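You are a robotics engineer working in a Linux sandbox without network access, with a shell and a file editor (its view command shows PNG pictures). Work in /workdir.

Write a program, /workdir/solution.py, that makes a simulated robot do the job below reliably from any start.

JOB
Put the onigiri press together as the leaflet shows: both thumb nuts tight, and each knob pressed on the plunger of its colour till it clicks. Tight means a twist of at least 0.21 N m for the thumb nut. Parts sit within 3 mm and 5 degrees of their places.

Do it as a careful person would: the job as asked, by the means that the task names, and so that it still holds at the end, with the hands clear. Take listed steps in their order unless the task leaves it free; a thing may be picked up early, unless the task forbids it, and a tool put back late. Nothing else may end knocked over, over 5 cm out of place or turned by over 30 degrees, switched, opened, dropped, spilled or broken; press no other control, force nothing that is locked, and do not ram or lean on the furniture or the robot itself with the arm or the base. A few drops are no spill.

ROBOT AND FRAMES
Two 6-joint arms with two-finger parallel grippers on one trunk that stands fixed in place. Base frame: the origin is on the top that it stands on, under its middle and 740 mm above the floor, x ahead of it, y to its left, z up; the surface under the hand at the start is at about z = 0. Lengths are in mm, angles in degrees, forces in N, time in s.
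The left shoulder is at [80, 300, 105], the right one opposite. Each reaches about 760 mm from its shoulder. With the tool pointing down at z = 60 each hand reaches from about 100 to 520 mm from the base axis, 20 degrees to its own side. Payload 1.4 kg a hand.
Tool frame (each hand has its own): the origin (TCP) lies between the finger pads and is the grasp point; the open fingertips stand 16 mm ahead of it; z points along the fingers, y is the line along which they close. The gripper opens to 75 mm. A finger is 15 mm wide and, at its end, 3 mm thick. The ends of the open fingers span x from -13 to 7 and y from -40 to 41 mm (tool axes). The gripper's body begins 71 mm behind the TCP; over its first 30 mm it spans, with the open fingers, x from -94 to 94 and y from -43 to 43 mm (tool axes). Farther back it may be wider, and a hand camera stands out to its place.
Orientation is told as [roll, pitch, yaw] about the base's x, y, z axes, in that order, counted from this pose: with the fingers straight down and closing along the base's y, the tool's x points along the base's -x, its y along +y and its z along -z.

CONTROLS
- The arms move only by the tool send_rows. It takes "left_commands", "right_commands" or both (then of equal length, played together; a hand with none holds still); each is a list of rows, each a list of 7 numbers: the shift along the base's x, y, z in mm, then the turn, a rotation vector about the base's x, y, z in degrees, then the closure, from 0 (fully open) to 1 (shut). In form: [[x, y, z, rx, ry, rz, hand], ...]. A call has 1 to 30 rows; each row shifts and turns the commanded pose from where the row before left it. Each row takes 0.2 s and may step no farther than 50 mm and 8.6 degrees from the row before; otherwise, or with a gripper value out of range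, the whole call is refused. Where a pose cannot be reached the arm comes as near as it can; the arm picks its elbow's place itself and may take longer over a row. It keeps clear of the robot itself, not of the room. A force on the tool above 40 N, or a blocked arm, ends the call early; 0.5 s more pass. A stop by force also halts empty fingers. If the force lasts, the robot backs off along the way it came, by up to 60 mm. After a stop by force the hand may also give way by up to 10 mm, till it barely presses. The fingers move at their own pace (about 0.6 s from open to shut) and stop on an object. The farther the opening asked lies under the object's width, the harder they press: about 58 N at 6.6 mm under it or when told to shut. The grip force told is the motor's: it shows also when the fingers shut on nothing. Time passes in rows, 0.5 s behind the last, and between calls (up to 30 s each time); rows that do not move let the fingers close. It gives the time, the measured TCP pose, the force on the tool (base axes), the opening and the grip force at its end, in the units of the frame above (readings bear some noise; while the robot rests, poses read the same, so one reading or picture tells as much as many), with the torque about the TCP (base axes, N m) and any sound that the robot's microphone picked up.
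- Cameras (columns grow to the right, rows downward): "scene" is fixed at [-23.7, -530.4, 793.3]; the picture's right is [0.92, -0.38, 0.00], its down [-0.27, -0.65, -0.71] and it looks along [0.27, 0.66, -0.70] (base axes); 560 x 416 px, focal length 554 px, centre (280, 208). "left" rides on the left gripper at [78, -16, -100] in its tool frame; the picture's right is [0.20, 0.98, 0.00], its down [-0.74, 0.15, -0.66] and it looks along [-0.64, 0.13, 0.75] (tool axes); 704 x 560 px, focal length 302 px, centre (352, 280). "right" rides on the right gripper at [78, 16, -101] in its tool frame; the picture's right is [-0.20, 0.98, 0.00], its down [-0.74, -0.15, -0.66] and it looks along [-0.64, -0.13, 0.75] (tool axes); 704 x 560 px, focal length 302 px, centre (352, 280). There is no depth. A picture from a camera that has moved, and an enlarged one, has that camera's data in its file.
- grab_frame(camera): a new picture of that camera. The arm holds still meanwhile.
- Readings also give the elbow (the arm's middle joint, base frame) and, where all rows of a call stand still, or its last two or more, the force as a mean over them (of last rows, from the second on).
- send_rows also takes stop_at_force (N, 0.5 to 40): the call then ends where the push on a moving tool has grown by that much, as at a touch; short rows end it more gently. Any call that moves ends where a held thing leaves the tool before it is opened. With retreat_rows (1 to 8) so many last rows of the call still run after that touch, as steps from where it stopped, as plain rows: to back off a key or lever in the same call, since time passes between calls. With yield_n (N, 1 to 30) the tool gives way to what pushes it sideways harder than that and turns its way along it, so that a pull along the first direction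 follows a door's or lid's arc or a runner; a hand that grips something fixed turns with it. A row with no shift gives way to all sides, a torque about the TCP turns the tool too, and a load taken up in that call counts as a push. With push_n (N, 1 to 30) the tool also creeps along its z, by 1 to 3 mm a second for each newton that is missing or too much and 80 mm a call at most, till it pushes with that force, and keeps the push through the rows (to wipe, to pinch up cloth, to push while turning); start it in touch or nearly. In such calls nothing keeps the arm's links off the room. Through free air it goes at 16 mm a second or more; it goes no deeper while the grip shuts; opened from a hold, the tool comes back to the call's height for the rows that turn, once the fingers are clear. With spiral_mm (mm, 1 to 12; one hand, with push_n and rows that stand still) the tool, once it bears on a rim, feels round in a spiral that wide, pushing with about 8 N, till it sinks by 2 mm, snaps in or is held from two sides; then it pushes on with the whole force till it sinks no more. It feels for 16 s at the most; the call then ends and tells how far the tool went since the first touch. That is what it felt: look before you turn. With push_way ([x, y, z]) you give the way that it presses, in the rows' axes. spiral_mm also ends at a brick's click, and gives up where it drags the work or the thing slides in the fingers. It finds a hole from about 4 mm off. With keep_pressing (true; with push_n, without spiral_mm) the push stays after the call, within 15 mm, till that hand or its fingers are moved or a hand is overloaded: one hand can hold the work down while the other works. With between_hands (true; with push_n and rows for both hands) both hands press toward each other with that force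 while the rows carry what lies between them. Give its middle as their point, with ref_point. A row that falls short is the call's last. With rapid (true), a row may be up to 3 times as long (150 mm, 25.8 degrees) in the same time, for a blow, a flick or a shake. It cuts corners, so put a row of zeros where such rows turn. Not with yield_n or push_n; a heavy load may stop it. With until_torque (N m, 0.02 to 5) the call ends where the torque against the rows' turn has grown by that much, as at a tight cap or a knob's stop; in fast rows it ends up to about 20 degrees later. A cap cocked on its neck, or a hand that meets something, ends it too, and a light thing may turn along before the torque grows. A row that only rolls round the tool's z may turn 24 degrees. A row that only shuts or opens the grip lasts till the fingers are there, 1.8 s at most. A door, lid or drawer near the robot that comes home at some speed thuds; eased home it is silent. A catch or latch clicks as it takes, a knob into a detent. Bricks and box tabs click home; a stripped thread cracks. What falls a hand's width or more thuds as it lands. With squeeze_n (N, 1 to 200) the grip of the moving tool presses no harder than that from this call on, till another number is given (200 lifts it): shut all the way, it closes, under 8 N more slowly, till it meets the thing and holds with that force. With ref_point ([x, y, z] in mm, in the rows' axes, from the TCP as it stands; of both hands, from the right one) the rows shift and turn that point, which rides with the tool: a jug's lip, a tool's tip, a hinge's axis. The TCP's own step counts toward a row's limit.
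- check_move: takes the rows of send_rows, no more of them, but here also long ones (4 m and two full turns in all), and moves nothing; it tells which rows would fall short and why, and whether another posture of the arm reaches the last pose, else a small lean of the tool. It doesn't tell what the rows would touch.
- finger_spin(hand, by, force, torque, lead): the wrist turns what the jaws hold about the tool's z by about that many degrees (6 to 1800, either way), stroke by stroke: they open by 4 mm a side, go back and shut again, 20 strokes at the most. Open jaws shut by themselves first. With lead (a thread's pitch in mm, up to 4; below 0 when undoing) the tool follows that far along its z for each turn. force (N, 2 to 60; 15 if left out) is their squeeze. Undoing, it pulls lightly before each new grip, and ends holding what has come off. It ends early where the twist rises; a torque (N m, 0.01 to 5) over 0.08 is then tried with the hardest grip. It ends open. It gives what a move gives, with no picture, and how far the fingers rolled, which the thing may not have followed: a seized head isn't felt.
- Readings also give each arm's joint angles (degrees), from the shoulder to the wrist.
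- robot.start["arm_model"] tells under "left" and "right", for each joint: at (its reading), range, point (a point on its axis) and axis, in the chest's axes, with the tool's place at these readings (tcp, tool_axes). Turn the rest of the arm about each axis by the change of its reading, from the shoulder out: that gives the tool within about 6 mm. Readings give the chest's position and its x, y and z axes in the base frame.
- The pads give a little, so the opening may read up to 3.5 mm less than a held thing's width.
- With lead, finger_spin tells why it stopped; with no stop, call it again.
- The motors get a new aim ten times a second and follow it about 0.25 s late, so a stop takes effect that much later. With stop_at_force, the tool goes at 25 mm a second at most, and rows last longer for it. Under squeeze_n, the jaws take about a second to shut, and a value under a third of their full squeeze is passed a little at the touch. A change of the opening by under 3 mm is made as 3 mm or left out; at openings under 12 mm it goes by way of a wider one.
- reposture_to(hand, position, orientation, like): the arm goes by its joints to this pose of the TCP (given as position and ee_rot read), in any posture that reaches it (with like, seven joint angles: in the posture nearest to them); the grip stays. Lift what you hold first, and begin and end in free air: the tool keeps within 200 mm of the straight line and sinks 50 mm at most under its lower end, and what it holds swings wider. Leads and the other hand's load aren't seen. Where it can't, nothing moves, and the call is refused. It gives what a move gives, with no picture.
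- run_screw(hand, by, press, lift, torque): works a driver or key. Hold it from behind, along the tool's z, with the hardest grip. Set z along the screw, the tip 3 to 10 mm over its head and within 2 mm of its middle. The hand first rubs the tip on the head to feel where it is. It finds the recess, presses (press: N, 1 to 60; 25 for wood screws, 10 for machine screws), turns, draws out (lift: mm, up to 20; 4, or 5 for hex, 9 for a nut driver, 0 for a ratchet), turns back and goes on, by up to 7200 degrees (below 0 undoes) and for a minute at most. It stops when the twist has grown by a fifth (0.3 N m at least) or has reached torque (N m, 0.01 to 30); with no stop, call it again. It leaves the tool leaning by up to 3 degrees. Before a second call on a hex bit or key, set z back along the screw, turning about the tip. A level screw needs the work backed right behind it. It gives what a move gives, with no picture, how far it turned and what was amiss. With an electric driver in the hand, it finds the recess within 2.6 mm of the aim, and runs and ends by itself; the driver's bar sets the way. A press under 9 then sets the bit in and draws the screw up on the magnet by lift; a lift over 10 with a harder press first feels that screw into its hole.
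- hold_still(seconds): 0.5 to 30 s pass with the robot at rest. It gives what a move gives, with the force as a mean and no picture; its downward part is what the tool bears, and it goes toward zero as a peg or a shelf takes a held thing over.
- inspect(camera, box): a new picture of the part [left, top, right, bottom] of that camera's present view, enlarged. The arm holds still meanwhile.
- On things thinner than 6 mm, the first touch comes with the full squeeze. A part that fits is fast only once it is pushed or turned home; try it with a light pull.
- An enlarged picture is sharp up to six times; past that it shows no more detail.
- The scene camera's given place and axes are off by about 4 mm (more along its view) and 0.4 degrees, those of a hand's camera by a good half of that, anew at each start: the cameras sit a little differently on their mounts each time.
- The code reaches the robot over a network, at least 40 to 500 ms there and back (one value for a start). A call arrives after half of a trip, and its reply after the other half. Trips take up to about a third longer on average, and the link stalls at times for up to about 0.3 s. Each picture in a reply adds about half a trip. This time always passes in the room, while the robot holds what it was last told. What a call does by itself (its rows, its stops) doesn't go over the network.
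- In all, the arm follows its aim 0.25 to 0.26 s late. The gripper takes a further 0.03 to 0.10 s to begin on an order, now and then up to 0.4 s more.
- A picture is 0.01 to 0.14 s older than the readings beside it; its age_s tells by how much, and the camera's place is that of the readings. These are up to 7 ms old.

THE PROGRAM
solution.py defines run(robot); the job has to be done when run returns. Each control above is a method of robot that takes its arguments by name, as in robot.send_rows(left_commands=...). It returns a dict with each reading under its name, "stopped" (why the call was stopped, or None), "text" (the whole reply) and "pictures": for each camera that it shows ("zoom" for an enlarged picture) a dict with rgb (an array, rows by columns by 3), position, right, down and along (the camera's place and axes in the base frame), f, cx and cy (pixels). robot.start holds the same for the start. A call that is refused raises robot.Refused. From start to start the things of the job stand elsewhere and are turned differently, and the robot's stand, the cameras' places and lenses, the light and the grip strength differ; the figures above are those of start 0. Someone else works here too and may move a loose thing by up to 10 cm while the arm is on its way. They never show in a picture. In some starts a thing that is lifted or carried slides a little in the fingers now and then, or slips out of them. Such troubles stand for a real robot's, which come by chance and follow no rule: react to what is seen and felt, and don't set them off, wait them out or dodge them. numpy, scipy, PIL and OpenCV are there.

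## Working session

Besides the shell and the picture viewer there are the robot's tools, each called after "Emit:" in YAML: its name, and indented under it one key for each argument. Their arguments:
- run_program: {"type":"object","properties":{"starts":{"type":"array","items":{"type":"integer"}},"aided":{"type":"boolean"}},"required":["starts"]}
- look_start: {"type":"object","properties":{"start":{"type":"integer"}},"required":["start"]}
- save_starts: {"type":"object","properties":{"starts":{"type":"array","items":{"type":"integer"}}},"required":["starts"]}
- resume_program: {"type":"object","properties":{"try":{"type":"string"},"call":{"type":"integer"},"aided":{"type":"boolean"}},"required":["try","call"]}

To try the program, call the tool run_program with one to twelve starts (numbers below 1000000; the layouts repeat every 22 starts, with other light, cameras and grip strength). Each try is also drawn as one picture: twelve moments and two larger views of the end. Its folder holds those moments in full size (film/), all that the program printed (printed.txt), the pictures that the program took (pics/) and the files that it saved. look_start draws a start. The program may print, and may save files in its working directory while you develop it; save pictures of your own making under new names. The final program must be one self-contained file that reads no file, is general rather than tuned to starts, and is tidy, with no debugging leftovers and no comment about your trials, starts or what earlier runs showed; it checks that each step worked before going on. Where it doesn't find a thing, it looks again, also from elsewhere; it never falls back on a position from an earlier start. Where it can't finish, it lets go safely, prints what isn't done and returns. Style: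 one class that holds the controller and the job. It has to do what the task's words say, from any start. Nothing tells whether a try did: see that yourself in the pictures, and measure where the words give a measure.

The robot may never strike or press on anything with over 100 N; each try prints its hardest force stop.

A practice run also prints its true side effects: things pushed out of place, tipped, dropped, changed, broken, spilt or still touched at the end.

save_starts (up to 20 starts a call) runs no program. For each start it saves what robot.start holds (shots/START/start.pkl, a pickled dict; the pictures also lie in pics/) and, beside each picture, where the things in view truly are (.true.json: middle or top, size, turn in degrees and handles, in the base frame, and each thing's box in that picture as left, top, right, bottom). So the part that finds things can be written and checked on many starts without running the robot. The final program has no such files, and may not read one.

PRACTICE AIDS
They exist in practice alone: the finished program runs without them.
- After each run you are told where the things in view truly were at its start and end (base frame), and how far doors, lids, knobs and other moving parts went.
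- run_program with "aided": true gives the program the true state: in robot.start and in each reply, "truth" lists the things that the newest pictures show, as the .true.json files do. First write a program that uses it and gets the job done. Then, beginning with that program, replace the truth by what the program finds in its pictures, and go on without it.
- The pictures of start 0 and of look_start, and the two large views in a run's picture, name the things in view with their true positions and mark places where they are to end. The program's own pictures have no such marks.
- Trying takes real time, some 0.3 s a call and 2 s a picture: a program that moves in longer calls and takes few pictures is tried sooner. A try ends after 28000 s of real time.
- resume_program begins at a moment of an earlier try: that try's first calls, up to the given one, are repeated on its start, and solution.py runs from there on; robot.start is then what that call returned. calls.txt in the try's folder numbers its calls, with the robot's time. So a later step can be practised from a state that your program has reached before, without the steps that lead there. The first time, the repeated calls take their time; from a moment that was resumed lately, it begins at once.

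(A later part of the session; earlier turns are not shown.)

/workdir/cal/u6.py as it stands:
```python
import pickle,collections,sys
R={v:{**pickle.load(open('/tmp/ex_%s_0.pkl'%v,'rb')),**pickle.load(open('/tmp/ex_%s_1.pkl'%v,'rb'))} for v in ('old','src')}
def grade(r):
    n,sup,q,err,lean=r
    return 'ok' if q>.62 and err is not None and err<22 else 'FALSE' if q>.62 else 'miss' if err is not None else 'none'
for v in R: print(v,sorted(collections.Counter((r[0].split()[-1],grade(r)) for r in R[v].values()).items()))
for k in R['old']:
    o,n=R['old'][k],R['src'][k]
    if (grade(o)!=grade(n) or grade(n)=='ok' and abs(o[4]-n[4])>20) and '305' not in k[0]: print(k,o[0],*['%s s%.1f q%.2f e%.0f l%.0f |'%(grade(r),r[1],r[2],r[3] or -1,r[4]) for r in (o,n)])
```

```bash
cd /workdir; wc -l s/*.py; cat s/h_handle.py
```

```text
   101 s/a_geom.py
   188 s/b_models.py
   362 s/c_vision.py
   102 s/d_arm.py
   140 s/e_room.py
   297 s/f_belief.py
   296 s/g_motion.py
   108 s/h_fallen.py
   379 s/h_handle.py
   335 s/i_job.py
     4 s/y_run.py
    59 s/z_dev.py
  2371 total

    # ------------------------------------------------------------ choosing a grip

    def strain(self, poses):
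        """A cost for each true tool pose that grows toward the joints' limits; infinite beyond."""
        joints = motor_angles(poses, self.errors)
        margins = self.margins(joints)
        return np.where(margins > (0.6 if self.held() else 2.5), np.exp(-np.maximum(margins, 0) / 5) + abs(joints[:, 5]) / 900, np.inf)

    def stroke_costs(self, poses, rise):
        """The cost of moving the tool between each pose (..., 4, 4) and the one that far above it."""
        costs = np.full(poses.shape[:-2], np.inf)
        downward = poses[..., 2, 2] < -0.5
        if downward.any():
            low = poses[downward]
            costs[downward] = self.strain(low) + self.strain(flat(z=rise) @ low) + 3 * (1 + low[:, 2, 2])
        return costs

    def seat_costs(self, part, holds):
        """For each of the part's seats and each pose of the tool on the part, the cost of fitting it."""
        poses = np.array(self.seats(part))[:, None] @ holds
        too_slanted = (poses[..., 2, 2] > -0.8) & (part.kind == 'knob')
        return np.where(too_slanted, np.inf, self.stroke_costs(poses, ENTRIES[part.kind] + 12))

    def backed_off(self, poses, part, spare=14):
        """The tool poses drawn back along the fingers, till these stand clear over the part."""
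        poses = np.array(poses)
        top = self.outline_of(part)[:, 2].max()
        tips = poses[..., 2, 3] + 16 * poses[..., 2, 2]
        back = np.maximum(top + spare - tips, 0) / np.minimum(poses[..., 2, 2], -0.5)
        poses[..., :3, 3] += poses[..., :3, 2] * back[..., None]
        return poses

    def hovers_over(self, picks, part):
        """The same, turned about the fingers' closing line where the arm can't reach them otherwise."""
        turns = np.array([0, 10, -10, 20, -20])
        options = np.array([self.backed_off(picks @ frame(turn=(0, turn, 0)), part) for turn in turns])
        costs = np.array([self.strain(poses) for poses in options]) + abs(turns[:, None]) / 8
        return options[costs.argmin(0), np.arange(len(picks))], costs.min(0)

    def gripper_room(self, poses, opening, part):
        """For each pose, how far the empty gripper stays from the table and from all things but this part."""
        balls = gripper_balls(opening)
        room = np.minimum(self.clearances(poses, balls, [part]), lowest(poses, balls[balls[:, 3] > 0]))
        return np.where(lowest(poses, balls) > 0.5, room, -1)

    def room_along(self, start, end, opening, part):
        return self.gripper_room([start] + straight(start, end, 15), opening, part).min()

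    def put_room(self, part, pose, width):
        """The room for lowering the part till the tool has this pose, and for letting go."""
        return self.room_along(flat(z=ENTRIES[part.kind] + 12) @ pose, pose, width + 8, part) + 2

    def detour_costs(self, part, ways):
        """The cost of grips that can't seat the part but stand it up, lay it over, or only move it."""
        stands = abs(ways.tilt) < 78 if part.kind == 'plunger' else abs(ways.tilt - 7) < 58
        costs = np.select([stands, abs(ways.tilt - 7) < 146], [9, 16], 23) + abs(ways.tilt) / 40
        shifts = ways.jaws[:, 0, 3]
        return np.where(abs(shifts) > PLATE_END, 14 + 8 * np.sign(shifts) * ways.pose[:, 0, 2], costs)

    def choose_grip(self, part):
        """The easiest grip that takes the part, if possible one that can also fit it."""
        ways = grips(part)
        ways = chosen(ways, np.isfinite(self.stroke_costs(self.where(part) @ ways.pose, 8)))
        picks = self.where(part) @ ways.pose
        if not len(picks):
            return None
        hovers, hover_costs = self.hovers_over(picks, part)
        costs = (np.r_[self.seat_costs(part, ways.pose), self.detour_costs(part, ways)[None]] + ways.cost
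                 + self.stroke_costs(picks, 8) + hover_costs
                 + np.maximum(10 - np.minimum(elbow_room(picks), elbow_room(hovers)), 0) / 6)
        seats, best, approaches = self.seats(part), None, {}
        for goal, i in zip(*np.unravel_index(np.argsort(costs, axis=None), costs.shape)):
            if costs[goal, i] >= (best.cost if best else np.inf):
                break
            way = chosen(ways, i)
            if i not in approaches:
                approaches[i] = self.approach(part, way, hovers[i], picks[i])
            opening, squeeze = approaches[i]
            if goal < len(seats) and costs[goal, i] + squeeze < (best.cost if best else np.inf):
                room = self.put_room(part, seats[goal] @ way.pose, way.width)
                squeeze = max(squeeze, (14 - room) / 5) if room > 4 else np.inf
            if costs[goal, i] + squeeze < (best.cost if best else np.inf):
                stroke = [hovers[i], picks[i] @ frame((0, 0, 1.5)), flat(z=8) @ picks[i]]
                if self.allowed(motor_angles(stroke, self.errors), opening):
                    best = Record(way=way, hover=inverse(self.where(part)) @ hovers[i], opening=opening,
                                  cost=costs[goal, i] + squeeze)
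                else:
                    approaches[i] = opening, np.inf
        return best

    def approach(self, part, way, hover, pose):
        """The best opening for coming down on the part, and a cost for the lack of room."""
        balls = gripper_balls(way.width + 6)
        if (block_distances(place(way.pose, balls[:, :3]), part.blocks) - balls[:, 3]).min() < 1:
            return 0, np.inf
        best = 0, np.inf
        for wider, cost in ((6, 1.5), (12, 0.4), (24, 0)):
            opening = min(way.width + wider, 75)
            room = self.room_along(hover, pose, opening, part)
            if room < 0.5:
                break
            cost += max(14 - room, 0) / 5 + max(4 - room, 0)
            best = min(best, (opening, cost), key=lambda option: option[1])
        return best

    def choose_seat(self, part):
        """Which of its seats the gripped part can be lowered onto, if any."""
        hold, seats = inverse(part.pose), self.seats(part)
        costs = self.seat_costs(part, hold[None])[:, 0]
        for i in np.flatnonzero(np.isfinite(costs)):
            room = self.put_room(part, flat(z=2.5) @ seats[i] @ hold, self.width)
            costs[i] += max(14 - room, 0) / 5 if room > 2.5 else np.inf
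        return costs.argmin() if np.isfinite(costs.min()) else None

    def free_spots(self, part, count=10):
        """Some roomy spots on the table, in easy reach and within the area where the parts lay."""
        spots = np.array([(x, y, 5) for x in range(120, 540, 15) for y in range(-200, 760, 15)
                          if cv2.pointPolygonTest(self.work_area, (x, y), True) > -5], float)
        room = self.distances(spots, [part])
        worth = np.minimum(room, 70) - abs(length(spots - ARM_FOOT) - 290) / 10
        found = []
        for spot in spots[np.argsort(-worth)]:
            if len(found) < count and all(length(spot - other) > 45 for other in found):
                found.append(spot * [1, 1, 0])
        return np.array(found)

    def choose_rest(self, part):
        """A pose on the table for the gripped part, as upright as the grip allows and handy for the next."""
        ways = grips(part)
        ways = chosen(ways, (ways.tilt % 10 == 0) & (ways.cost < 1.5))
        fitting = self.seat_costs(part, ways.pose)
        for i in np.flatnonzero(np.isfinite(fitting.min(0))):
            pose = self.seats(part)[fitting[:, i].argmin()] @ ways.pose[i]
            fitting[:, i] += 0 if self.gripper_room([pose], ways.width[i] + 8, part)[0] > 4 else np.inf
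        onward = np.minimum(fitting.min(0), self.detour_costs(part, ways)) + ways.cost
        balls, outline, options = gripper_balls(self.width + 12), part_balls(part), []
        for tilt in range(-54, 56, 3):
            tool = frame(turn=(0, -tilt, 0)) @ frame(turn=DOWN)
            tool[:3, 3] = -place(tool @ part.pose, part.middle) * [1, 1, 0] - UP * lowest([tool @ part.pose], outline)
            slant = lean(tool @ part.pose)
            if lowest([tool], balls[balls[:, 3] > 0]) > 3 and lowest([tool], balls) > -2.5:
                options += [(abs(slant - rest) / 6 + (tilt / 35) ** 2 + rest / 4, tool)
                            for rest, leeway in ((0, 24), (LYING.get(part.kind, np.inf), 17), (180, 22))
                            if abs(slant - rest) < leeway]
        if not options:
            return part.came_from
        tool = min(options, key=lambda option: option[0])[1]
        puts = np.array([flat(*spot, yaw) @ tool for spot in self.free_spots(part) for yaw in range(0, 360, 15)])
        costs = self.stroke_costs(puts, 15)
        for i in np.flatnonzero(np.isfinite(costs)):
            room = min(self.gripper_room(flat(z=3.5) @ puts[[i]], self.width + 24, part)[0],
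                       self.distances(place(puts[i] @ part.pose, outline[:, :3]), [part]).min() - 6)
            inside = min(cv2.pointPolygonTest(self.work_area, tuple(point[:2]), True)
                         for point in place(puts[i] @ part.pose, outline[::5, :3]))
            costs[i] += max(25 - room, 0) / 5 + max(20 - elbow_room(puts[[i]])[0], 0) + max(-inside, 0)
            costs[i] += 0 if room > 3 and inside > -20 else np.inf
        for i in np.argsort(costs)[:60]:
            if np.isfinite(costs[i]):
                picks = settled(puts[i] @ part.pose) @ ways.pose
                clear = lowest(picks, balls[balls[:, 3] > 0][::3]) > 3
                costs[i] += np.min(self.stroke_costs(picks[clear], 25) + onward[clear], initial=40) - 50
        return puts[costs.argmin()] @ part.pose if np.isfinite(costs.min()) else part.came_from

    def choose_flip(self, plate):
        """A free place for laying over a plate that is held by its end, and the tool's poses for that."""
        hold, outline = inverse(plate.pose), part_balls(plate)[::3, :3]
        if abs(hold[0, 3]) < PLATE_END - 10 or hold[2, 2] < 0:
            return None
        rests = np.array([flat(*spot, yaw) for spot in self.free_spots(plate, 60) for yaw in range(0, 360, 15)])
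        rooms = self.distances(spread_out(rests, outline)).min(1)
        rests, rooms, options = rests[rooms > 10], rooms[rooms > 10], []
        for steepest, last_tilt in product((60, 72, 84), (10, 25, 40)) if len(rests) else ():
            arc = laying_over(hold, steepest, last_tilt)
            poses = rests[:, None] @ np.array([flat(z=20) @ arc[0], *arc, flat(z=30) @ arc[-1]])
            costs = self.strain(poses.reshape(-1, 4, 4)).reshape(len(rests), -1).max(1)
            options += zip(costs + np.maximum(30 - rooms, 0) / 10 + steepest / 40, rests, poses)
        for cost, rest, poses in sorted(options, key=lambda option: option[0]):
            if np.isfinite(cost) and self.gripper_room(poses, 75, plate).min() > 6 and elbow_room(poses).min() > 10:
                return Record(rest=rest, above=poses[0], arc=poses[1:-1])
        return None

    # ------------------------------------------------------------ picking

    def pick(self, part):
        """Finds the part and grips it. Gives False if there is no room or reach for that."""
        for _ in range(8):
            self.find(part)
            plan, planned_at = self.choose_grip(part), self.where(part)
            if plan is None:
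                return False
            self.said('plan', part.name, plan.way.tilt, plan.opening, plan.cost)

            def unmoved():
                shift = gap(planned_at, self.where(part))
                return part.sure and length(shift[:3]) < 6 and length(shift[3:6 if part.period else 5]) < 8

            def grip_pose():
                return self.where(part) @ plan.way.pose

            def hover_pose():
                return self.where(part) @ plan.hover

            self.closure = closure_for(plan.opening)
            above = self.raised(hover_pose(), 105, self.balls(plan.opening))
            if above is not None:
                self.travel(above)
                self.look()
            if not unmoved():
                continue
            self.travel(motor_angles([hover_pose()], self.errors)[0])
            if part.name not in self.look(part) and part.name not in self.look():
                self.lose(part)
            if not unmoved() or self.room_along(self.where(self.tool), grip_pose(), plan.opening, part) < -1:
                continue
            if plan.opening < plan.way.width + 20:
                self.settle(self.backed_off(hover_pose() @ frame((0, 0, 9)), part, 5))
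                self.look(part)
            if self.glide(grip_pose(), stop_at_force=14) or length(gap(self.where(self.tool), grip_pose())[:3]) < 3:
                self.settle(grip_pose(), 0.9)
                if self.grip(part, plan.way):
                    self.lift(25)
                    self.check_hold()
                    self.look(part)
                    self.said('hold', gap(inverse(plan.way.pose), part.pose))
                    return True
            self.open_to(plan.opening)
            self.glide(hover_pose())
            self.lose(part)
        raise Trouble('the %s could not be gripped' % part.name)

    def make_room(self, part):
        """Moves the nearest loose part away from one that can't be gripped."""
        def apart(other):
            return block_distances(place(inverse(self.where(part)), self.outline_of(other)), part.blocks).min()

        loose = [other for other in self.known() if other.parent is None and other.name not in (part.name, 'base')]
        for other in sorted(loose, key=apart):
            if apart(other) < 70 and self.pick(other):
                return self.put_down(other)
        self.lose(part)
        raise Trouble('there is no way to grip the %s' % part.name)

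    def grip(self, part, way):
        """Shuts the fingers on the part, which squares it between the pads."""
        self.open_to(0)
        self.said('grip', part.name, self.reply['left_opening'], way.width)
        if abs(self.reply['left_opening'] - way.width + 1) > 4:
            return False
        part.came_from = self.where(part)
        self.attach(part, self.tool, (0.4, 3, 0.4, 2, 0.7, 3))
        self.constrain(part, self.tool, inverse(way.pose), [0, 16, 0, 6, 0, 6 * way.square], way.jaws)
        self.width, part.sure = self.reply['left_opening'], True
        return True

    def holding(self):
        return self.reply['left_opening'] > max(self.width - 9, 4)

    def check_hold(self):
        if not self.holding():
            raise Trouble('the %s slipped out of the fingers' % self.held().name)

    def lose(self, part):
        """Takes the part to be missing. Unless it stood on the table, it may now lie anyhow."""
        pose = self.where(part)
        part.fallen = part.fallen or lean(pose) > 3 or pose[2, 3] > 4
        self.assume(part, None, flat(*pose[:2, 3], yaw=heading(pose)), 5 * ON_TABLE)
        part.sure, part.score = False, 0

    # ------------------------------------------------------------ placing

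    def lift(self, height):
        """Raises the tool straight up by the height, or as far as it can go."""
        start = self.where(self.tool)
        poses = [flat(z=z) @ start for z in np.arange(1, height + 1)]
        reach = np.cumprod(self.margins(motor_angles(poses, self.errors)) > 0.7).sum()
        if reach:
            self.glide(poses[reach - 1], 8)

    def carry(self, part, pose):
        """Brings the gripped part to some way over this pose."""
        joints = motor_angles([flat(z=z) @ pose @ inverse(part.pose) for z in (10, 14, 18, 22)], self.errors)
        self.travel(joints[max(np.cumprod(self.margins(joints) > 1).sum() - 1, 0)])
        self.check_hold()

    def line_up(self, part, target, height, tolerance=0.6):
        """Holds the part this high over the pose that target() gives, by pictures of both."""
        before = self.pictures
        for attempt in range(6):
            self.settle(flat(z=height) @ target() @ inverse(part.pose), tolerance)
            self.check_hold()
            self.look(part, *self.under(part))
            if attempt and part.seen <= before and part.doubts < 2 and not self.regain(part):
                part.doubts += 1
                raise Trouble('the %s does not lie right in the fingers' % part.name)
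            miss = gap(flat(z=height) @ target(), self.where(part))
            self.said('line_up', part.name, height, miss, 'hand', six(part.pose))
            if part.seen > before and length(miss[:2]) < 1.3 * tolerance and length(miss[3:]) < 2 * tolerance:
                return
        if length(miss[:2]) > 2.5 or length(miss[3:]) > 3.5:
            raise Trouble('the %s cannot be lined up' % part.name)

    def regain(self, part):
        """Looks for a part that has shifted far between the pads. Tells if it is seen again."""
        hold, best = part.pose, Record(quality=0.55)
        for turn, slide in product(range(-45, 46, 15), (0, 6)):
            part.pose = frame((0, 0, slide), (0, turn, 0)) @ hold
            fit = self.measure(self.view, part, self.slacks(part)[1])
            if fit and fit.good and fit.quality > best.quality:
                best = fit
        part.pose = hold
        if best.quality > 0.55:
            self.assume(part, self.tool, self.camera.pose @ best.pose, self.slacks(part)[0])
        return part.name in self.look(part)

    def lower(self, part, target, radii=(0, 2.5, 4, 0)):
        """Lowers the part onto the target pose and feels round where it catches. Tells if it got there."""
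        goal = self.readings_for([flat(z=-3) @ target() @ inverse(part.pose)])[0]
        goal = frame((self.command - self.tool.reading)[:3, 3] * [1, 1, 0]) @ goal
        for radius in radii:
            if radius:
                caught = flat(z=self.tool.reading[2, 3] - goal[2, 3] - 6) @ goal
                self.send([frame(caught[:3, 3] + [*polar(radius, angle), 0],
                                 flat(yaw=radius / 3 * np.sin(np.radians(2.5 * angle)))[:3, :3] @ goal[:3, :3])
                           for angle in range(0, 721, 45)])
                self.check_hold()
            self.send(straight(self.command, goal, 4), stop_at_force=10)
            self.check_hold()
            miss = (self.where(part) - target())[2, 3]
            self.said('lowered', gap(target(), self.where(part)), self.reply['left_contact_force'], self.reply['stopped'])
            if miss < 2.2:
                return True
        return False

    def release(self, part, parent, wider=12):
        """Takes the push off the part and opens the fingers a little."""
        self.attach(part, parent, (0.7, 0.7, 0.7, 1, 1, 1.5))
        push = gap(self.tool.reading, self.command)
        if length(push[:3]) > 4 or length(push[3:]) > 2:
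            self.send(straight(self.command, self.tool.reading))
        self.open_to(min(self.width + wider, 75))

    def withdraw(self, part):
        self.lift(max(self.outline_of(part)[:, 2].max() + 28 - self.where(self.tool)[2, 3], 10))

    def put_down(self, part):
        """Sets the gripped part on a free spot of the table."""
        flip = self.choose_flip(part) if part is self.plate else None
        if flip:
            return self.turn_over(part, flip)
        rest = self.choose_rest(part)
        self.said('put_down', part.name, six(rest), lean(rest))
        self.carry(part, flat(z=2) @ rest)
        self.look()
        self.settle(flat(z=6) @ rest @ inverse(part.pose), 1.5)
        self.lower(part, lambda: rest, [0])
        self.release(part, None)
        self.assume(part, None, settled(part.pose), 3 * ON_TABLE)
        self.withdraw(part)
        part.fallen = lean(part.pose) > 45 or part.fallen and part.kind == 'ring'
        fit = self.look(part).get(part.name)
        if part.fallen or not (fit and fit.good):
            part.fallen = True
            self.lose(part)

    def turn_over(self, plate, flip):
        """Stands the plate on its free end and lays it down right side up."""
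        self.said('flip', six(flip.rest), lean(flip.above), lean(flip.arc[-1]))
        self.travel(motor_angles([flip.above], self.errors)[0])
        self.check_hold()
        self.look()
        for reading in self.readings_for(flat(z=-3) @ flip.arc):  # DEV
            self.send(straight(self.command, reading))  # DEV
            self.said('arc', gap(self.tool.reading, self.command), self.reply['left_contact_force'], self.reply['left_torque'], self.reply['left_opening'])
        self.open_to(75)
        self.assume(plate, None, flip.rest, 5 * ON_TABLE)
        self.withdraw(plate)
        plate.fallen = True
        self.lose(plate)
```

```bash
cd /workdir; grep -v '^\[.*< send_rows None' runs/047_start305/log.txt | cut -c1-200 | head -90
```

```text
[48 t86] lag [ 0.18 -2.34  0.36  0.37 -0.22  0.02]
[49 t86]   look x1.0 0.8s bas q0.58 v1.0; guibar q0.85 v0.6; triplu q0.77 v1.0; yelkno q0.88 v1.0; rouplu q0.86 v0.4; firthunut q0.70 v1.0; secthunut q0.70 v1.0
[49 t86] spot mould plate [317. 217.   6.] 0.57
[50 t91] lag [-1.57  0.25 -0.04  0.   -0.13 -0.56]
[51 t91]   look x1.4 0.2s bas q0.60 v0.6 c0.5; guibar q0.81 v0.6; pinkno q0.70 v1.0; tririn q0.82 v0.7; grekno q0.78 v1.0 s20; firthunut! q0.75 v0.3; secthunut q0.57 v0.7
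[52 t94] lag [ 0.08  2.12 -3.65 -0.34  0.26 -0.16]
[53 t94]   look x1.4 0.2s bas q0.57 v0.8; guibar q0.84 v0.7; pinkno q0.67 v0.9; tririn q0.64 v1.0; yelkno q0.74 v1.0; grekno q0.70 v1.0; firthunut q0.79 v1.0; secthunut q0.78 v1.0
[54 t96] lag [-0.78  0.63  2.33 -0.33  0.41 -0.03]
[55 t96]   look x1.2 0.3s bas q0.54 v0.8; guibar q0.87 v0.6; hearin q0.74 v0.6; heaplu q0.90 v1.0; tririn q0.66 v1.0; yelkno q0.58 v1.0; firthunut q0.83 v1.0
[55 t96] examined mould plate [286.66 236.6   29.15  69.35 154.62   7.2 ] 168.54 0.61
[56 t104] lag [-0.41 -0.63  0.81 -0.11 -0.17  0.27]
[57 t104]   look x1.0 0.2s bas q0.53 v0.8; guibar q0.88 v0.9; heaplu q0.70 v0.7; tririn q0.75 v1.0; yelkno q0.83 v1.0; grekno! q0.42 v0.5; firthunut q0.78 v0.7; secthunut q0.81 v1.0
[57 t104] spot mould plate [362. 181.  15.] 1.23
[60 t107] lag [-1.34 -3.13  2.13 -0.04 -0.16  0.4 ]
[61 t107]   look x1.3 0.2s bas q0.62 v0.9 c0.5; guibar q0.84 v1.0; pinkno q0.84 v0.8
[62 t109] lag [ 3.41  1.88 -1.33  0.04 -0.02  0.48]
[63 t109]   look x1.2 0.2s bas q0.58 v1.0; guibar q0.83 v0.3; triplu q0.78 v1.0; rouplu q0.84 v0.3; firthunut q0.82 v1.0; secthunut q0.59 v0.5
[64 t113] lag [-1.46  0.34 -2.13 -0.03  0.23 -0.65]
[65 t113]   look x1.4 0.2s bas q0.57 v0.9; guibar q0.85 v0.9; pinkno q0.73 v1.0; tririn q0.61 v0.7; yelkno q0.67 v1.0; grekno q0.79 v1.0; firthunut q0.80 v1.0; secthunut q0.68 v0.6
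[65 t113] examined mould plate [285.79 236.52  28.93  68.87 153.67  11.12] 166.47 0.55
[69 t128] lag [-0.61  0.63  0.08  0.5   0.47  0.72]
[70 t128]   look x1.0 0.7s bas q0.65 v0.8; guibar q0.92 v0.8; pinkno q0.80 v1.0; triplu q0.81 v1.0; grekno q0.73 v1.0; firthunut q0.71 v0.8; secthunut q0.63 v0.4
[70 t128] spot mould plate [569. 154.  69.] 1.9
[71 t132] lag [-1.05  2.44  1.38 -0.02 -0.43  0.09]
[72 t132]   look x1.3 0.2s bas q0.54 v0.8 c0.5; guibar q0.77 v0.9; triplu q0.78 v0.5; firthunut q0.73 v1.0
[73 t135] lag [ 1.28 -0.12  4.68  0.25  0.51 -0.24]
[74 t135]   look x1.3 0.7s bas q0.67 v0.4; guibar q0.91 v0.8
[75 t138] lag [ 1.03 -1.2  -2.33 -0.2  -0.48 -0.18]
[76 t138]   look x1.3 0.7s bas q0.64 v0.4; guibar q0.87 v0.8
[76 t138] examined mould plate [638.64 206.96 105.79  83.57 -75.3   74.61] 100.69 0.11
[77 t147] lag [-0.51 -2.46 -2.61 -0.08  0.52 -0.11]
[78 t147]   look x1.0 0.2s bas q0.52 v0.7; guibar q0.88 v1.0; heaplu q0.90 v1.0; triplu q0.77 v0.5; yelkno q0.83 v0.3; rourin q0.70 v1.0; rouplu q0.84 v0.8; firthunut q0.70 v1.0
[78 t147] spot mould plate [263. 253.  51.] 2.05
[81 t152] lag [ 0.29 -0.2  -0.91 -0.09 -0.13 -0.16]
[82 t152]   look x1.3 0.3s bas q0.54 v0.8; guibar q0.80 v0.8; pinkno q0.82 v1.0; tririn q0.69 v1.0; grekno q0.81 v1.0; firthunut! q0.85 v0.3; secthunut q0.78 v0.7
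[83 t155] lag [ 0.97 -1.88  2.67 -0.07 -0.39 -0.12]
[84 t155]   look x1.4 0.2s bas q0.56 v1.0; guibar q0.76 v0.8; pinkno q0.78 v0.8; triplu q0.74 v0.8; secthunut q0.74 v0.7
[85 t157] lag [ 1.08  0.43  0.75  0.29  0.27 -0.02]
[86 t157]   look x1.4 0.8s bas q0.61 v1.0; guibar q0.74 v0.5; heaplu q0.70 v0.6; triplu q0.83 v1.0; yelkno q0.85 v1.0; rouplu q0.86 v0.9; firthunut q0.82 v1.0; secthunut q0.80 v1.0
[86 t157] examined mould plate [ 285.58  236.06   28.87 -157.71   70.78  -16.89] 167.19 0.67
[87 t157]   look x2.4 0.2s bas~ q0.45 v0.6; moupla q0.79 v0.9 s17
[88 t166] lag [ 0.19  2.2   0.23 -0.17 -0.12 -0.14]
[89 t166]   look x2.5 0.3s bas q0.66 v0.4; moupla! q0.18 v1.0; guibar q0.79 v0.4; firthunut q0.62 v0.5; secthunut q0.65 v0.9
[90 t170] lag [ 0.58 -1.46 -1.81  0.22  0.05 -0.12]
[91 t170]   look x1.0 0.2s bas~ q0.45 v0.4; guibar q0.92 v0.6; hearin q0.65 v1.0; heaplu q0.89 v1.0; tririn q0.79 v0.9; triplu q0.69 v1.0; rourin q0.73 v1.0; rouplu q0.81 v0.9
[91 t170] spot mould plate [533. 154.  96.] 2.14
[92 t173] lag [-0.83 -2.82  1.31  0.06  0.17 -0.08]
[93 t173]   look x1.0 0.2s bas~ q0.43 v0.5; guibar q0.68 v0.8; triplu q0.80 v0.9; rouplu q0.77 v0.4; grekno q0.83 v1.0
[94 t176] lag [ 1.5  -0.48  4.29 -0.27 -0.27  0.45]
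[95 t176]   look x1.0 0.1s guibar q0.77 v1.0; yelkno q0.78 v1.0; firthunut q0.64 v1.0; secthunut q0.55 v0.3
[96 t182] lag [-1.01 -0.77 -4.39  0.06 -0.32  0.11]
[97 t182]   look x1.0 0.2s bas q0.59 v0.5; guibar q0.92 v0.9; hearin q0.89 v1.0; heaplu q0.89 v0.8; firthunut q0.75 v0.4
[97 t182] examined mould plate [684.86 185.42 141.03 -77.82 101.72 -48.31] 120.96 0.34
[98 t190] lag [ 2.34 -1.2  -1.69  0.2   0.16 -0.32]
[99 t190]   look x1.0 0.2s bas q0.63 v0.5; guibar q0.65 v1.0; hearin q0.81 v1.0; pinkno q0.82 v0.6; tririn q0.64 v0.7; yelkno q0.68 v1.0; grekno~ q0.45 v0.4; firthunut q0.70 v1.0; secthunut q0.74 v1.0
[99 t190] spot mould plate [317. 271.  87.] 1.31
[102 t198] lag [ 1.87  0.2   0.05 -0.21 -0.07 -0.22]
[103 t198]   look x1.3 0.2s bas q0.52 v0.7; guibar q0.88 v0.6; pinkno q0.85 v1.0; yelkno q0.72 v1.0; grekno q0.89 v1.0; firthunut q0.76 v1.0; secthunut q0.78 v1.0
[106 t202] lag [ 0.24  0.65 -0.56 -0.4   0.    0.23]
[107 t202]   look x1.3 0.2s bas q0.58 v0.9; guibar q0.80 v0.6; heaplu q0.83 v1.0; triplu q0.86 v1.0; yelkno q0.85 v1.0; rouplu q0.88 v0.7; grekno q0.77 v0.3; firthunut q0.67 v1.0; secthunut q0.67 v1.0
[110 t207] lag [ 1.76  0.6   0.41  0.16  0.27 -0.24]
[111 t207]   look x1.3 0.2s bas q0.50 v0.7; guibar q0.82 v0.6; heaplu q0.96 v0.5; tririn q0.67 v0.8; yelkno q0.67 v1.0; grekno q0.67 v1.0; firthunut q0.73 v1.0; secthunut q0.74 v0.4
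[111 t207] examined mould plate [285.18 236.17  28.97  69.46 154.89   5.21] 169.24 0.69
[112 t207]   look x1.8 0.2s bas q0.66 v0.5; moupla q0.72 v1.0; heaplu q0.95 v0.3; tririn q0.68 v0.7; secthunut q0.69 v0.4
[113 t215] lag [-1.57 -2.16 -1.41 -0.17 -0.45 -0.01]
[114 t215]   look x2.2 0.2s bas q0.80 v0.3; moupla q0.69 v1.0; grekno q0.75 v0.5
[116 t216] plan mould plate -165 62.0 16.31
[118 t221] lag [ 1.47 -0.49  0.23 -0.11 -0.06  0.33]
[119 t221]   look x1.0 0.2s bas q0.70 v0.5; moupla q0.84 v1.0; guibar q0.75 v0.4; hearin q0.91 v0.9; heaplu q0.93 v0.9; pinkno q0.71 v0.7; tririn q0.69 v1.0; yelkno q0.86 v1.0; rourin q0.88 v1.0; grek
[121 t222] lag [-0.01 -1.28 -0.24  0.37  0.08  0.15]
[122 t222]   look x2.5 0.2s bas q0.54 v0.3; moupla q0.72 v1.0; guibar q0.70 v0.3; firthunut q0.56 v0.6
[126 t225]   look x2.5 0.2s bas q0.51 v0.3; moupla q0.71 v0.8; firthunut q0.57 v0.5
[129 t230] grip mould plate 55.4 56.0
[131 t231]   look x2.5 0.1s moupla q0.59 v0.4
[131 t231] hold [-0.85  0.12 -1.29 -0.2  -0.56  0.01]
[131 t231] flip [ 270.  355.    0.   -0.   -0. -105.] 98.44 170.0
[133 t239] lag [ 4.77 -1.56 -1.5   0.68  1.64 -0.22]
[134 t239]   look x1.0 0.1s moupla~ q0.50 v0.4
[135 t240] arc [-2.19 -0.39  0.54  0.15 -0.39 -0.06] [0.2, -1.4, 1.1] [-0.09, 0.11, 0.02] 55.4
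[136 t241] arc [-5.9  -0.32  0.87  0.14 -2.39 -0.4 ] [-1.7, 1.7, 1.2] [0.1, 0.0, -0.01] 55.4
[137 t243] arc [-11.59  -1.6    1.09   0.74  -3.41  -0.74] [-0.9, 1.2, 1.7] [0.14, -0.03, 0.03] 55.4
[138 t244] arc [-19.09  -2.31   4.57   1.41  -5.09  -1.17] [1.5, 0.9, 5.6] [0.03, -0.03, 0.04] 55.4
[139 t245] arc [-28.73  -3.51   5.77   1.94  -7.23  -1.6 ] [1.4, -1.2, 7.9] [0.09, -0.08, 0.01] 55.4
[140 t246] arc [-41.59  -4.24   6.98   2.8  -10.85  -2.42] [0.4, 2.3, 9.8] [0.26, -0.22, 0.01] 55.4
[141 t248] arc [-57.7   -2.66   8.23   3.27 -14.72  -3.26] [1.5, 3.0, 14.1] [0.36, -0.16, -0.02] 55.4
[142 t249] arc [-76.02  -0.42  10.48   3.39 -19.34  -4.02] [1.7, 6.7, 18.5] [0.4, -0.26, -0.04] 55.4
[143 t250] arc [-97.34   1.61  12.36   3.88 -24.54  -5.19] [2.6, 4.1, 27.3] [0.01, 0.07, -0.05] 55.4
[144 t251] arc [-117.43    4.92   14.86    3.57  -29.98   -6.74] [4.2, 5.5, 36.2] [-0.16, 0.47, 0.07] 55.4
[145 t252]    < send_rows stopped in row 3 (left hand): the force on the tool passed its limit at 43 N (the readings are from after the stop); the commanded pose is now the measured one stops so far: 
[145 t252] arc [0. 0. 0. 0. 0. 0.] [0.2, 0.4, -1.1] [0.06, 0.03, 0.01] 55.4
```

```bash
cd /workdir/cal; python3 u6.py | tail -30
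```

```text
old [(('bar', 'miss'), 3), (('bar', 'none'), 2), (('bar', 'ok'), 9), (('knob', 'none'), 1), (('knob', 'ok'), 20), (('nut', 'FALSE'), 1), (('nut', 'none'), 4), (('nut', 'ok'), 13), (('plate', 'miss'), 14), (('plate', 'none'), 1), (('plate', 'ok'), 12), (('plunger', 'miss'), 16), (('plunger', 'none'), 5), (('plunger', 'ok'), 30), (('ring', 'FALSE'), 1), (('ring', 'miss'), 9), (('ring', 'none'), 3), (('ring', 'ok'), 15)]
src [(('bar', 'FALSE'), 1), (('bar', 'miss'), 1), (('bar', 'none'), 2), (('bar', 'ok'), 10), (('knob', 'none'), 1), (('knob', 'ok'), 20), (('nut', 'FALSE'), 1), (('nut', 'none'), 4), (('nut', 'ok'), 13), (('plate', 'miss'), 3), (('plate', 'none'), 1), (('plate', 'ok'), 23), (('plunger', 'FALSE'), 1), (('plunger', 'miss'), 7), (('plunger', 'none'), 4), (('plunger', 'ok'), 39), (('ring', 'FALSE'), 1), (('ring', 'miss'), 6), (('ring', 'none'), 3), (('ring', 'ok'), 18)]
('037_start200', 53) mould plate miss s3.0 q0.15 e110 l29 | ok s3.5 q0.90 e3 l1 |
('037_start203', 117) heart ring miss s2.4 q0.29 e11 l84 | ok s2.4 q0.80 e7 l90 |
('038_start201', 450) guide bar miss s2.1 q0.41 e33 l2 | ok s1.6 q0.87 e5 l2 |
('041_start215', 197) heart plunger miss s1.3 q0.52 e7 l2 | ok s1.2 q0.70 e7 l0 |
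('041_start216', 254) triangle plunger miss s1.4 q0.28 e23 l25 | ok s1.0 q0.77 e11 l0 |
('041_start216', 300) triangle plunger miss s1.3 q0.35 e13 l10 | ok s1.2 q0.77 e11 l0 |
('041_start217', 225) triangle ring miss s2.0 q0.26 e13 l111 | ok s1.8 q0.78 e11 l0 |
('044_start225', 193) heart plunger miss s2.1 q0.35 e75 l86 | ok s1.9 q0.77 e10 l95 |
('041_start214', 248) round plunger miss s1.2 q0.33 e61 l16 | ok s1.0 q0.77 e6 l0 |
('041_start215', 213) heart plunger miss s2.1 q0.27 e9 l34 | ok s2.0 q0.64 e7 l0 |
('041_start215', 254) heart plunger miss s1.3 q0.18 e49 l33 | ok s1.1 q0.74 e8 l0 |
('041_start216', 242) triangle plunger miss s1.2 q0.31 e13 l9 | ok s0.8 q0.74 e11 l0 |
('041_start216', 278) triangle plunger none s0.8 q0.56 e-1 l4 | FALSE s0.7 q0.73 e-1 l0 |
('041_start217', 233) triangle ring miss s2.0 q0.34 e10 l89 | ok s1.7 q0.82 e11 l0 |
('041_start217', 379) triangle plunger miss s2.5 q0.62 e4 l100 | ok s2.4 q0.81 e4 l99 |
('042_start223', 576) guide bar miss s2.2 q0.58 e90 l7 | FALSE s1.8 q0.80 e107 l7 |
```

View /workdir/runs/047_start305/film.png

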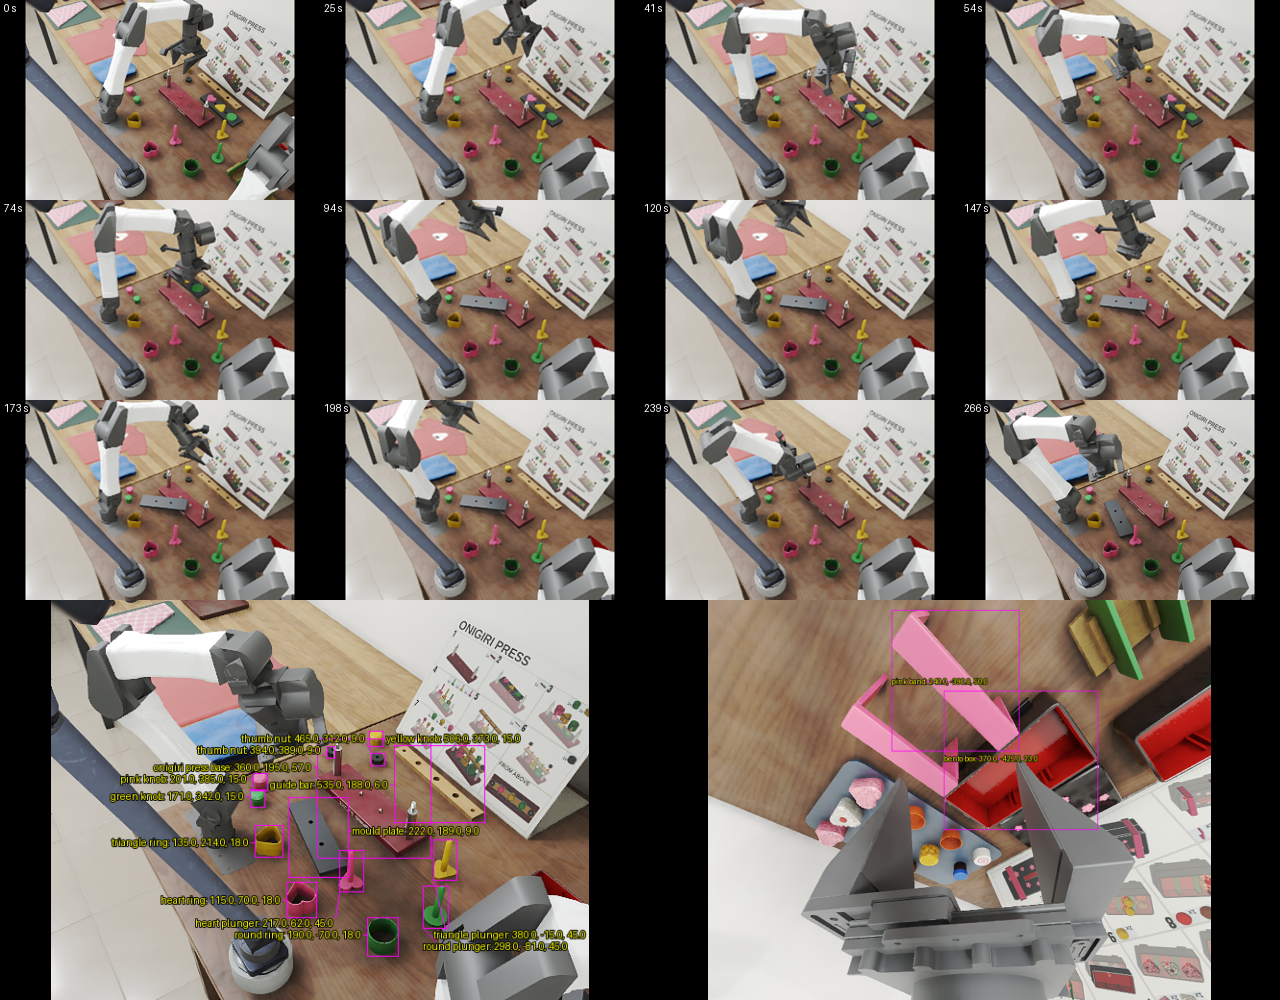

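```bash
cd /workdir; cat s/a_geom.py s/e_room.py
```

```text
"""Puts the onigiri press together with the left arm and its hand camera.

Lengths are in mm and angles in degrees. A pose is a 4 x 4 matrix, and a twist is six numbers: a
shift and a rotation vector, both in the axes of the pose that it changes.
"""
import re
from collections import Counter
from itertools import product
from types import SimpleNamespace as Record

import cv2
import numpy as np
from scipy.ndimage import gaussian_filter
from scipy.spatial import KDTree
from scipy.spatial.transform import Rotation

cv2.setNumThreads(1)

DOWN = np.diag([-1.0, 1.0, -1.0])
UP = np.array([0.0, 0.0, 1.0])


# ---------------------------------------------------------------- poses

def frame(shift=(0, 0, 0), turn=(0, 0, 0)):
    """The pose with this origin and this rotation vector or rotation matrix."""
    pose, turn = np.eye(4), np.asarray(turn, float)
    pose[:3, :3] = turn if turn.ndim == 2 else cv2.Rodrigues(np.radians(turn))[0]
    pose[:3, 3] = shift
    return pose


def flat(x=0, y=0, z=0, yaw=0):
    return frame((x, y, z), (0, 0, yaw))


def twisted(twist):
    return frame(twist[:3], twist[3:])


def inverse(pose):
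    return frame(-pose[:3, 3] @ pose[:3, :3], pose[:3, :3].T)


def rotation_vector(matrix):
    return Rotation.from_matrix(matrix).as_rotvec(degrees=True)


def gap(start, end):
    """The twist that leads from one pose to the other."""
    step = inverse(start) @ end
    return np.r_[step[:3, 3], rotation_vector(step[:3, :3])]


def adjoint(pose):
    """Turns a twist in the pose's own axes into one in the axes that the pose is given in."""
    turn = pose[:3, :3]
    lever = np.radians(np.cross(pose[:3, 3], turn.T).T)
    return np.block([[turn, lever], [np.zeros((3, 3)), turn]])


def place(pose, points):
    return np.asarray(points, float) @ pose[:3, :3].T + pose[:3, 3]


def length(vector):
    return np.linalg.norm(vector, axis=-1)


def unit(vector):
    return vector / (length(vector)[..., None] + 1e-12)


def heading(pose):
    return np.degrees(np.arctan2(pose[1, 0], pose[0, 0]))


def lean(pose):
    """The angle between the pose's z axis and the vertical."""
    return np.degrees(np.arccos(np.clip(pose[2, 2], -1, 1)))


def settled(pose):
    """Where a part that is let go on the table comes to rest: upright, unless it leans far over."""
    if lean(pose) > 45:
        return pose
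    upright = frame(turn=lean(pose) * unit(np.cross(pose[:3, 2], UP))) @ pose
    return flat(*pose[:2, 3], yaw=heading(upright))


def polar(radius, angle):
    return radius * np.array([np.cos(np.radians(angle)), np.sin(np.radians(angle))]).T


def straight(start, end, shift=10, turn=4):
    """Evenly spaced poses after start up to end."""
    step = gap(start, end)
    count = int(max(length(step[:3]) / shift, length(step[3:]) / turn)) + 1
    return [start @ twisted(step * (i + 1) / count) for i in range(count)]


# ---------------------------------------------------------------- room to move, and ways to grip

LEAFLET_LEAN = 36
ROBOT_BLOCKS = np.array([block(60, 300, 0, 14, half=(36, 100)), block(60, 300, 0, 60, 42), block(60, 300, 60, 130, 48), block(60, 300, 130, 300, 26),
                         block(60, -300, 0, 400, 95), block(0, 0, 0, 65, 54), block(0, 0, 65, 125, 42), block(-25, 0, 125, 220, 42),
                         block(-75, 0, 220, 400, 60)])
ROBOT_FEET = joined(prism(circle(42) + (60, 300), 0, 130, ''), prism(rectangle(36, 100) + (60, 300), 0, 14, ''),
                    prism(circle(54), 0, 125, '')).faces
AVOIDED_BLOCKS = np.array([block(60, 300, 0, 400, 72), block(60, 300, 0, 72, 34, (9, 78)),
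                           block(0, 0, 0, 400, 62)])

# For each kind: the height at which it is gripped, the point between the pads that goes there,
# and the shifts of the grip along the part.
GRIPS = {'plate': (6, (0, 0, 12), (0, -30, 30, -82, 82)), 'bar': (6, (0, 0, 12), (0, -32, 32, -63, 63)),
         'ring': (25, (-3, 0, 5), ()), 'plunger': (56, (-3, 0, 4), ()),
         'nut': (12, (-2, 0, 8), ()), 'knob': (21.5, (-2, 0, 5), ())}
PLATE_END = 70  # a grip this far out serves to turn the plate over
LYING = {'ring': 90, 'plunger': 102, 'nut': 92, 'knob': 95}  # the lean of a part that lies on its side


def block_distances(points, blocks):
    """How far each point (..., 3) lies outside the nearest of the blocks."""
    beyond = abs(points[..., None, :] - blocks[:, :3]) - blocks[:, 3:6]
    level = beyond[..., :2]
    outside = np.stack([length(np.maximum(level, 0)) + np.minimum(level.max(-1), 0) - blocks[:, 6],
                        beyond[..., 2]], -1)
    return (length(np.maximum(outside, 0)) + np.minimum(outside.max(-1), 0)).min(-1)


def table_grid():
    """Points all over the table within the arm's reach."""
    grid = np.array([(x, y, 15) for x in range(20, 600, 45) for y in range(-260, 800, 45)], float)
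    return grid[(length(grid - ARM_FOOT) < 660) & (block_distances(grid, ROBOT_BLOCKS) > 25)]


def gripper_balls(opening):
    """Balls (x, y, z, radius) that outline the gripper and its camera, in the tool's axes."""
    balls = []
    for z in (16, 11, 5, -2, -10, -20, -30, -40, -50):
        back, thick = np.interp(z, (-50, -6, 16), (-56, -21, -5.5)), np.interp(z, (-50, -6, 16), (24, 8, 3))
        balls += [(x, side * (opening / 2 + y), z, 0) for side in (-1, 1) for y in (0, thick)
                  for x in np.linspace(back, 6, 3 if z > -25 else 5)]
    wide = max(opening / 2 + 25, 43) - 8
    balls += [(x, y, -60, 8) for x in np.linspace(-86, -2, 7) for y in np.linspace(-wide, wide, 7)]
    balls += [(x, y, -71, 8) for x in np.linspace(-86, -2, 5) for y in (-35, 0, 35)]
    balls += [(80, -16, -101, 17), (55, -13, -101, 8), (30, -10, -101, 8), (5, -6, -101, 8), (-78, 0, -85, 18)]
    balls += [(-44, 0, z, 32) for z in (-95, -120, -145, -170)]
    return np.array(balls, float)


def spread_out(poses, points):
    """The points (m, 3) placed by each of the poses (n, 4, 4)."""
    poses = np.asarray(poses)
    return points @ poses[:, :3, :3].transpose(0, 2, 1) + poses[:, None, :3, 3]


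def lowest(poses, balls):
    """For each pose, the height of the lowest of the balls."""
    return (spread_out(poses, balls[:, :3])[..., 2] - balls[:, 3]).min(1)


def elbow_room(poses):
    """Roughly how far each tool pose lies outside the zone round its own body that the robot avoids."""
    balls = gripper_balls(75)[::2]
    return (block_distances(spread_out(poses, balls[:, :3]), AVOIDED_BLOCKS) - balls[:, 3]).min(1)


def part_balls(part):
    """Points that outline a part, as balls in its own axes."""
    points = [part.corners[::max(len(part.corners) // 70, 1)]]
    for x, y, z, a, b, height, radius in part.blocks:
        levels = np.linspace(z - height, z + height, int(height // 6) + 2)
        around = circle(radius, 8) if radius else [(u, v) for u in np.linspace(-a, a, 23) for v in (-b, 0, b)]
        points.append([(x + u, y + v, level) for u, v in around for level in levels])
    points = np.concatenate(points)
    return np.c_[points, np.zeros(len(points))]


def closing_lines(part):
    """The lines across the part: the jaws' axes (y closes), the width, and how far the contacts are offset."""
    height, _, shifts = GRIPS[part.kind]
    if part.kind in ('plate', 'bar'):
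        return [(flat(shift, 0, height, yaw), 2 * part.blocks[0, 4], 0) for yaw in (0, 180) for shift in shifts]
    if part.kind == 'ring':
        corners, yaws = np.add(lobes(part.shape), [0, 0, 4]), range(0, 360, 10 if part.period else 15)
    elif part.kind == 'nut':
        corners, yaws = np.c_[circle(15.5, 8), np.zeros(8)], np.arange(22.5, 380, 15)
    else:
        corners, yaws = np.array([(0, 0, part.blocks[-1, 6])]), range(0, 360, 15)
    lines = []
    for yaw in yaws:
        along, across = polar(1, yaw), polar(1, yaw + 90)
        reaches = [corners[:, :2] @ (side * across) + corners[:, 2] for side in (1, -1)]
        touches = [corners[reach > reach.max() - 0.3, :2] @ along for reach in reaches]
        low, high = max(map(min, touches)), min(map(max, touches))
        middle = along * (low + high) / 2 + across * (reaches[0].max() - reaches[1].max()) / 2
        if low - high < 8:
            lines.append((flat(*middle, height, yaw), reaches[0].max() + reaches[1].max(), max(low - high, 0)))
    if part.kind == 'plunger':
        return lines + [(flat(z=18) @ jaws, width, skew) for jaws, width, skew in lines]
    return lines + [(frame(part.middle, (turn, 0, 0)), 2 * part.middle[2], 0) for turn in (90, -90)]


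def grips(part):
    """All ways to grip the part, as arrays: the tool's pose in the part's axes, tilted about the closing line."""
    height, pads, _ = GRIPS[part.kind]
    lines, rows = closing_lines(part), []
    for tilt, shallow in product(range(-180, 180, 5), (False, True)):
        if shallow and (abs(tilt) < 35 or pads[2] > 10):
            continue
        tool = frame(turn=(0, -tilt, 0)) @ frame(turn=DOWN) @ frame((0, 0, -12) if shallow else np.negative(pads))
        tips = place(tool, [(6, 0, 16), (-5.5, 0, 16)])[:, 2] + height
        if abs(tilt) < 60:
            tool = flat(z=max(2.5 - tips.min(), 0)) @ tool
        elif abs(tilt) > 120:
            tool = flat(z=min(2 * part.middle[2] - 2.5 - tips.max(), 0)) @ tool
        for jaws, width, skew in lines:
            if abs(jaws[0, 3]) > PLATE_END and abs(tilt) < 90:
                continue
            square = part.period > 0 and skew < 0.3 and jaws[2, 2] > 0.5
            cost = min(length(jaws[:2, 3]) / 50, 1.3) + skew / 3 + shallow + 1.5 * (jaws[2, 3] > height)
            rows.append((jaws @ tool, jaws, width, tilt if jaws[2, 2] > 0.5 else 180, square, cost))
    return Record(**dict(zip(('pose', 'jaws', 'width', 'tilt', 'square', 'cost'), map(np.array, zip(*rows)))))


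def chosen(ways, index):
    """One of the ways, or some of them."""
    return Record(**{key: values[index] for key, values in vars(ways).items()})


def laying_over(hold, steepest, last_tilt):
    """Tool poses that lay down a plate, held upside down by one end, from standing on the other.

    The table turns it between the pads. The poses are in the axes of the plate as it then lies.
    """
    hold = flat(yaw=180 * (hold[0, 3] < 0)) @ hold
    edge, pads = frame((-98, 0, 0)), frame(place(hold, GRIPS['plate'][1]))
    slip = np.degrees(np.arctan2(hold[0, 2], hold[2, 2])) + 177 - last_tilt
    return np.array([edge @ frame(turn=(0, -slope, 0)) @ inverse(edge) @ pads @ frame(turn=(0, -turn, 0)) @ inverse(pads) @ hold
                     for slope, turn in np.linspace((steepest, 0), (3, slip), 12)])
```

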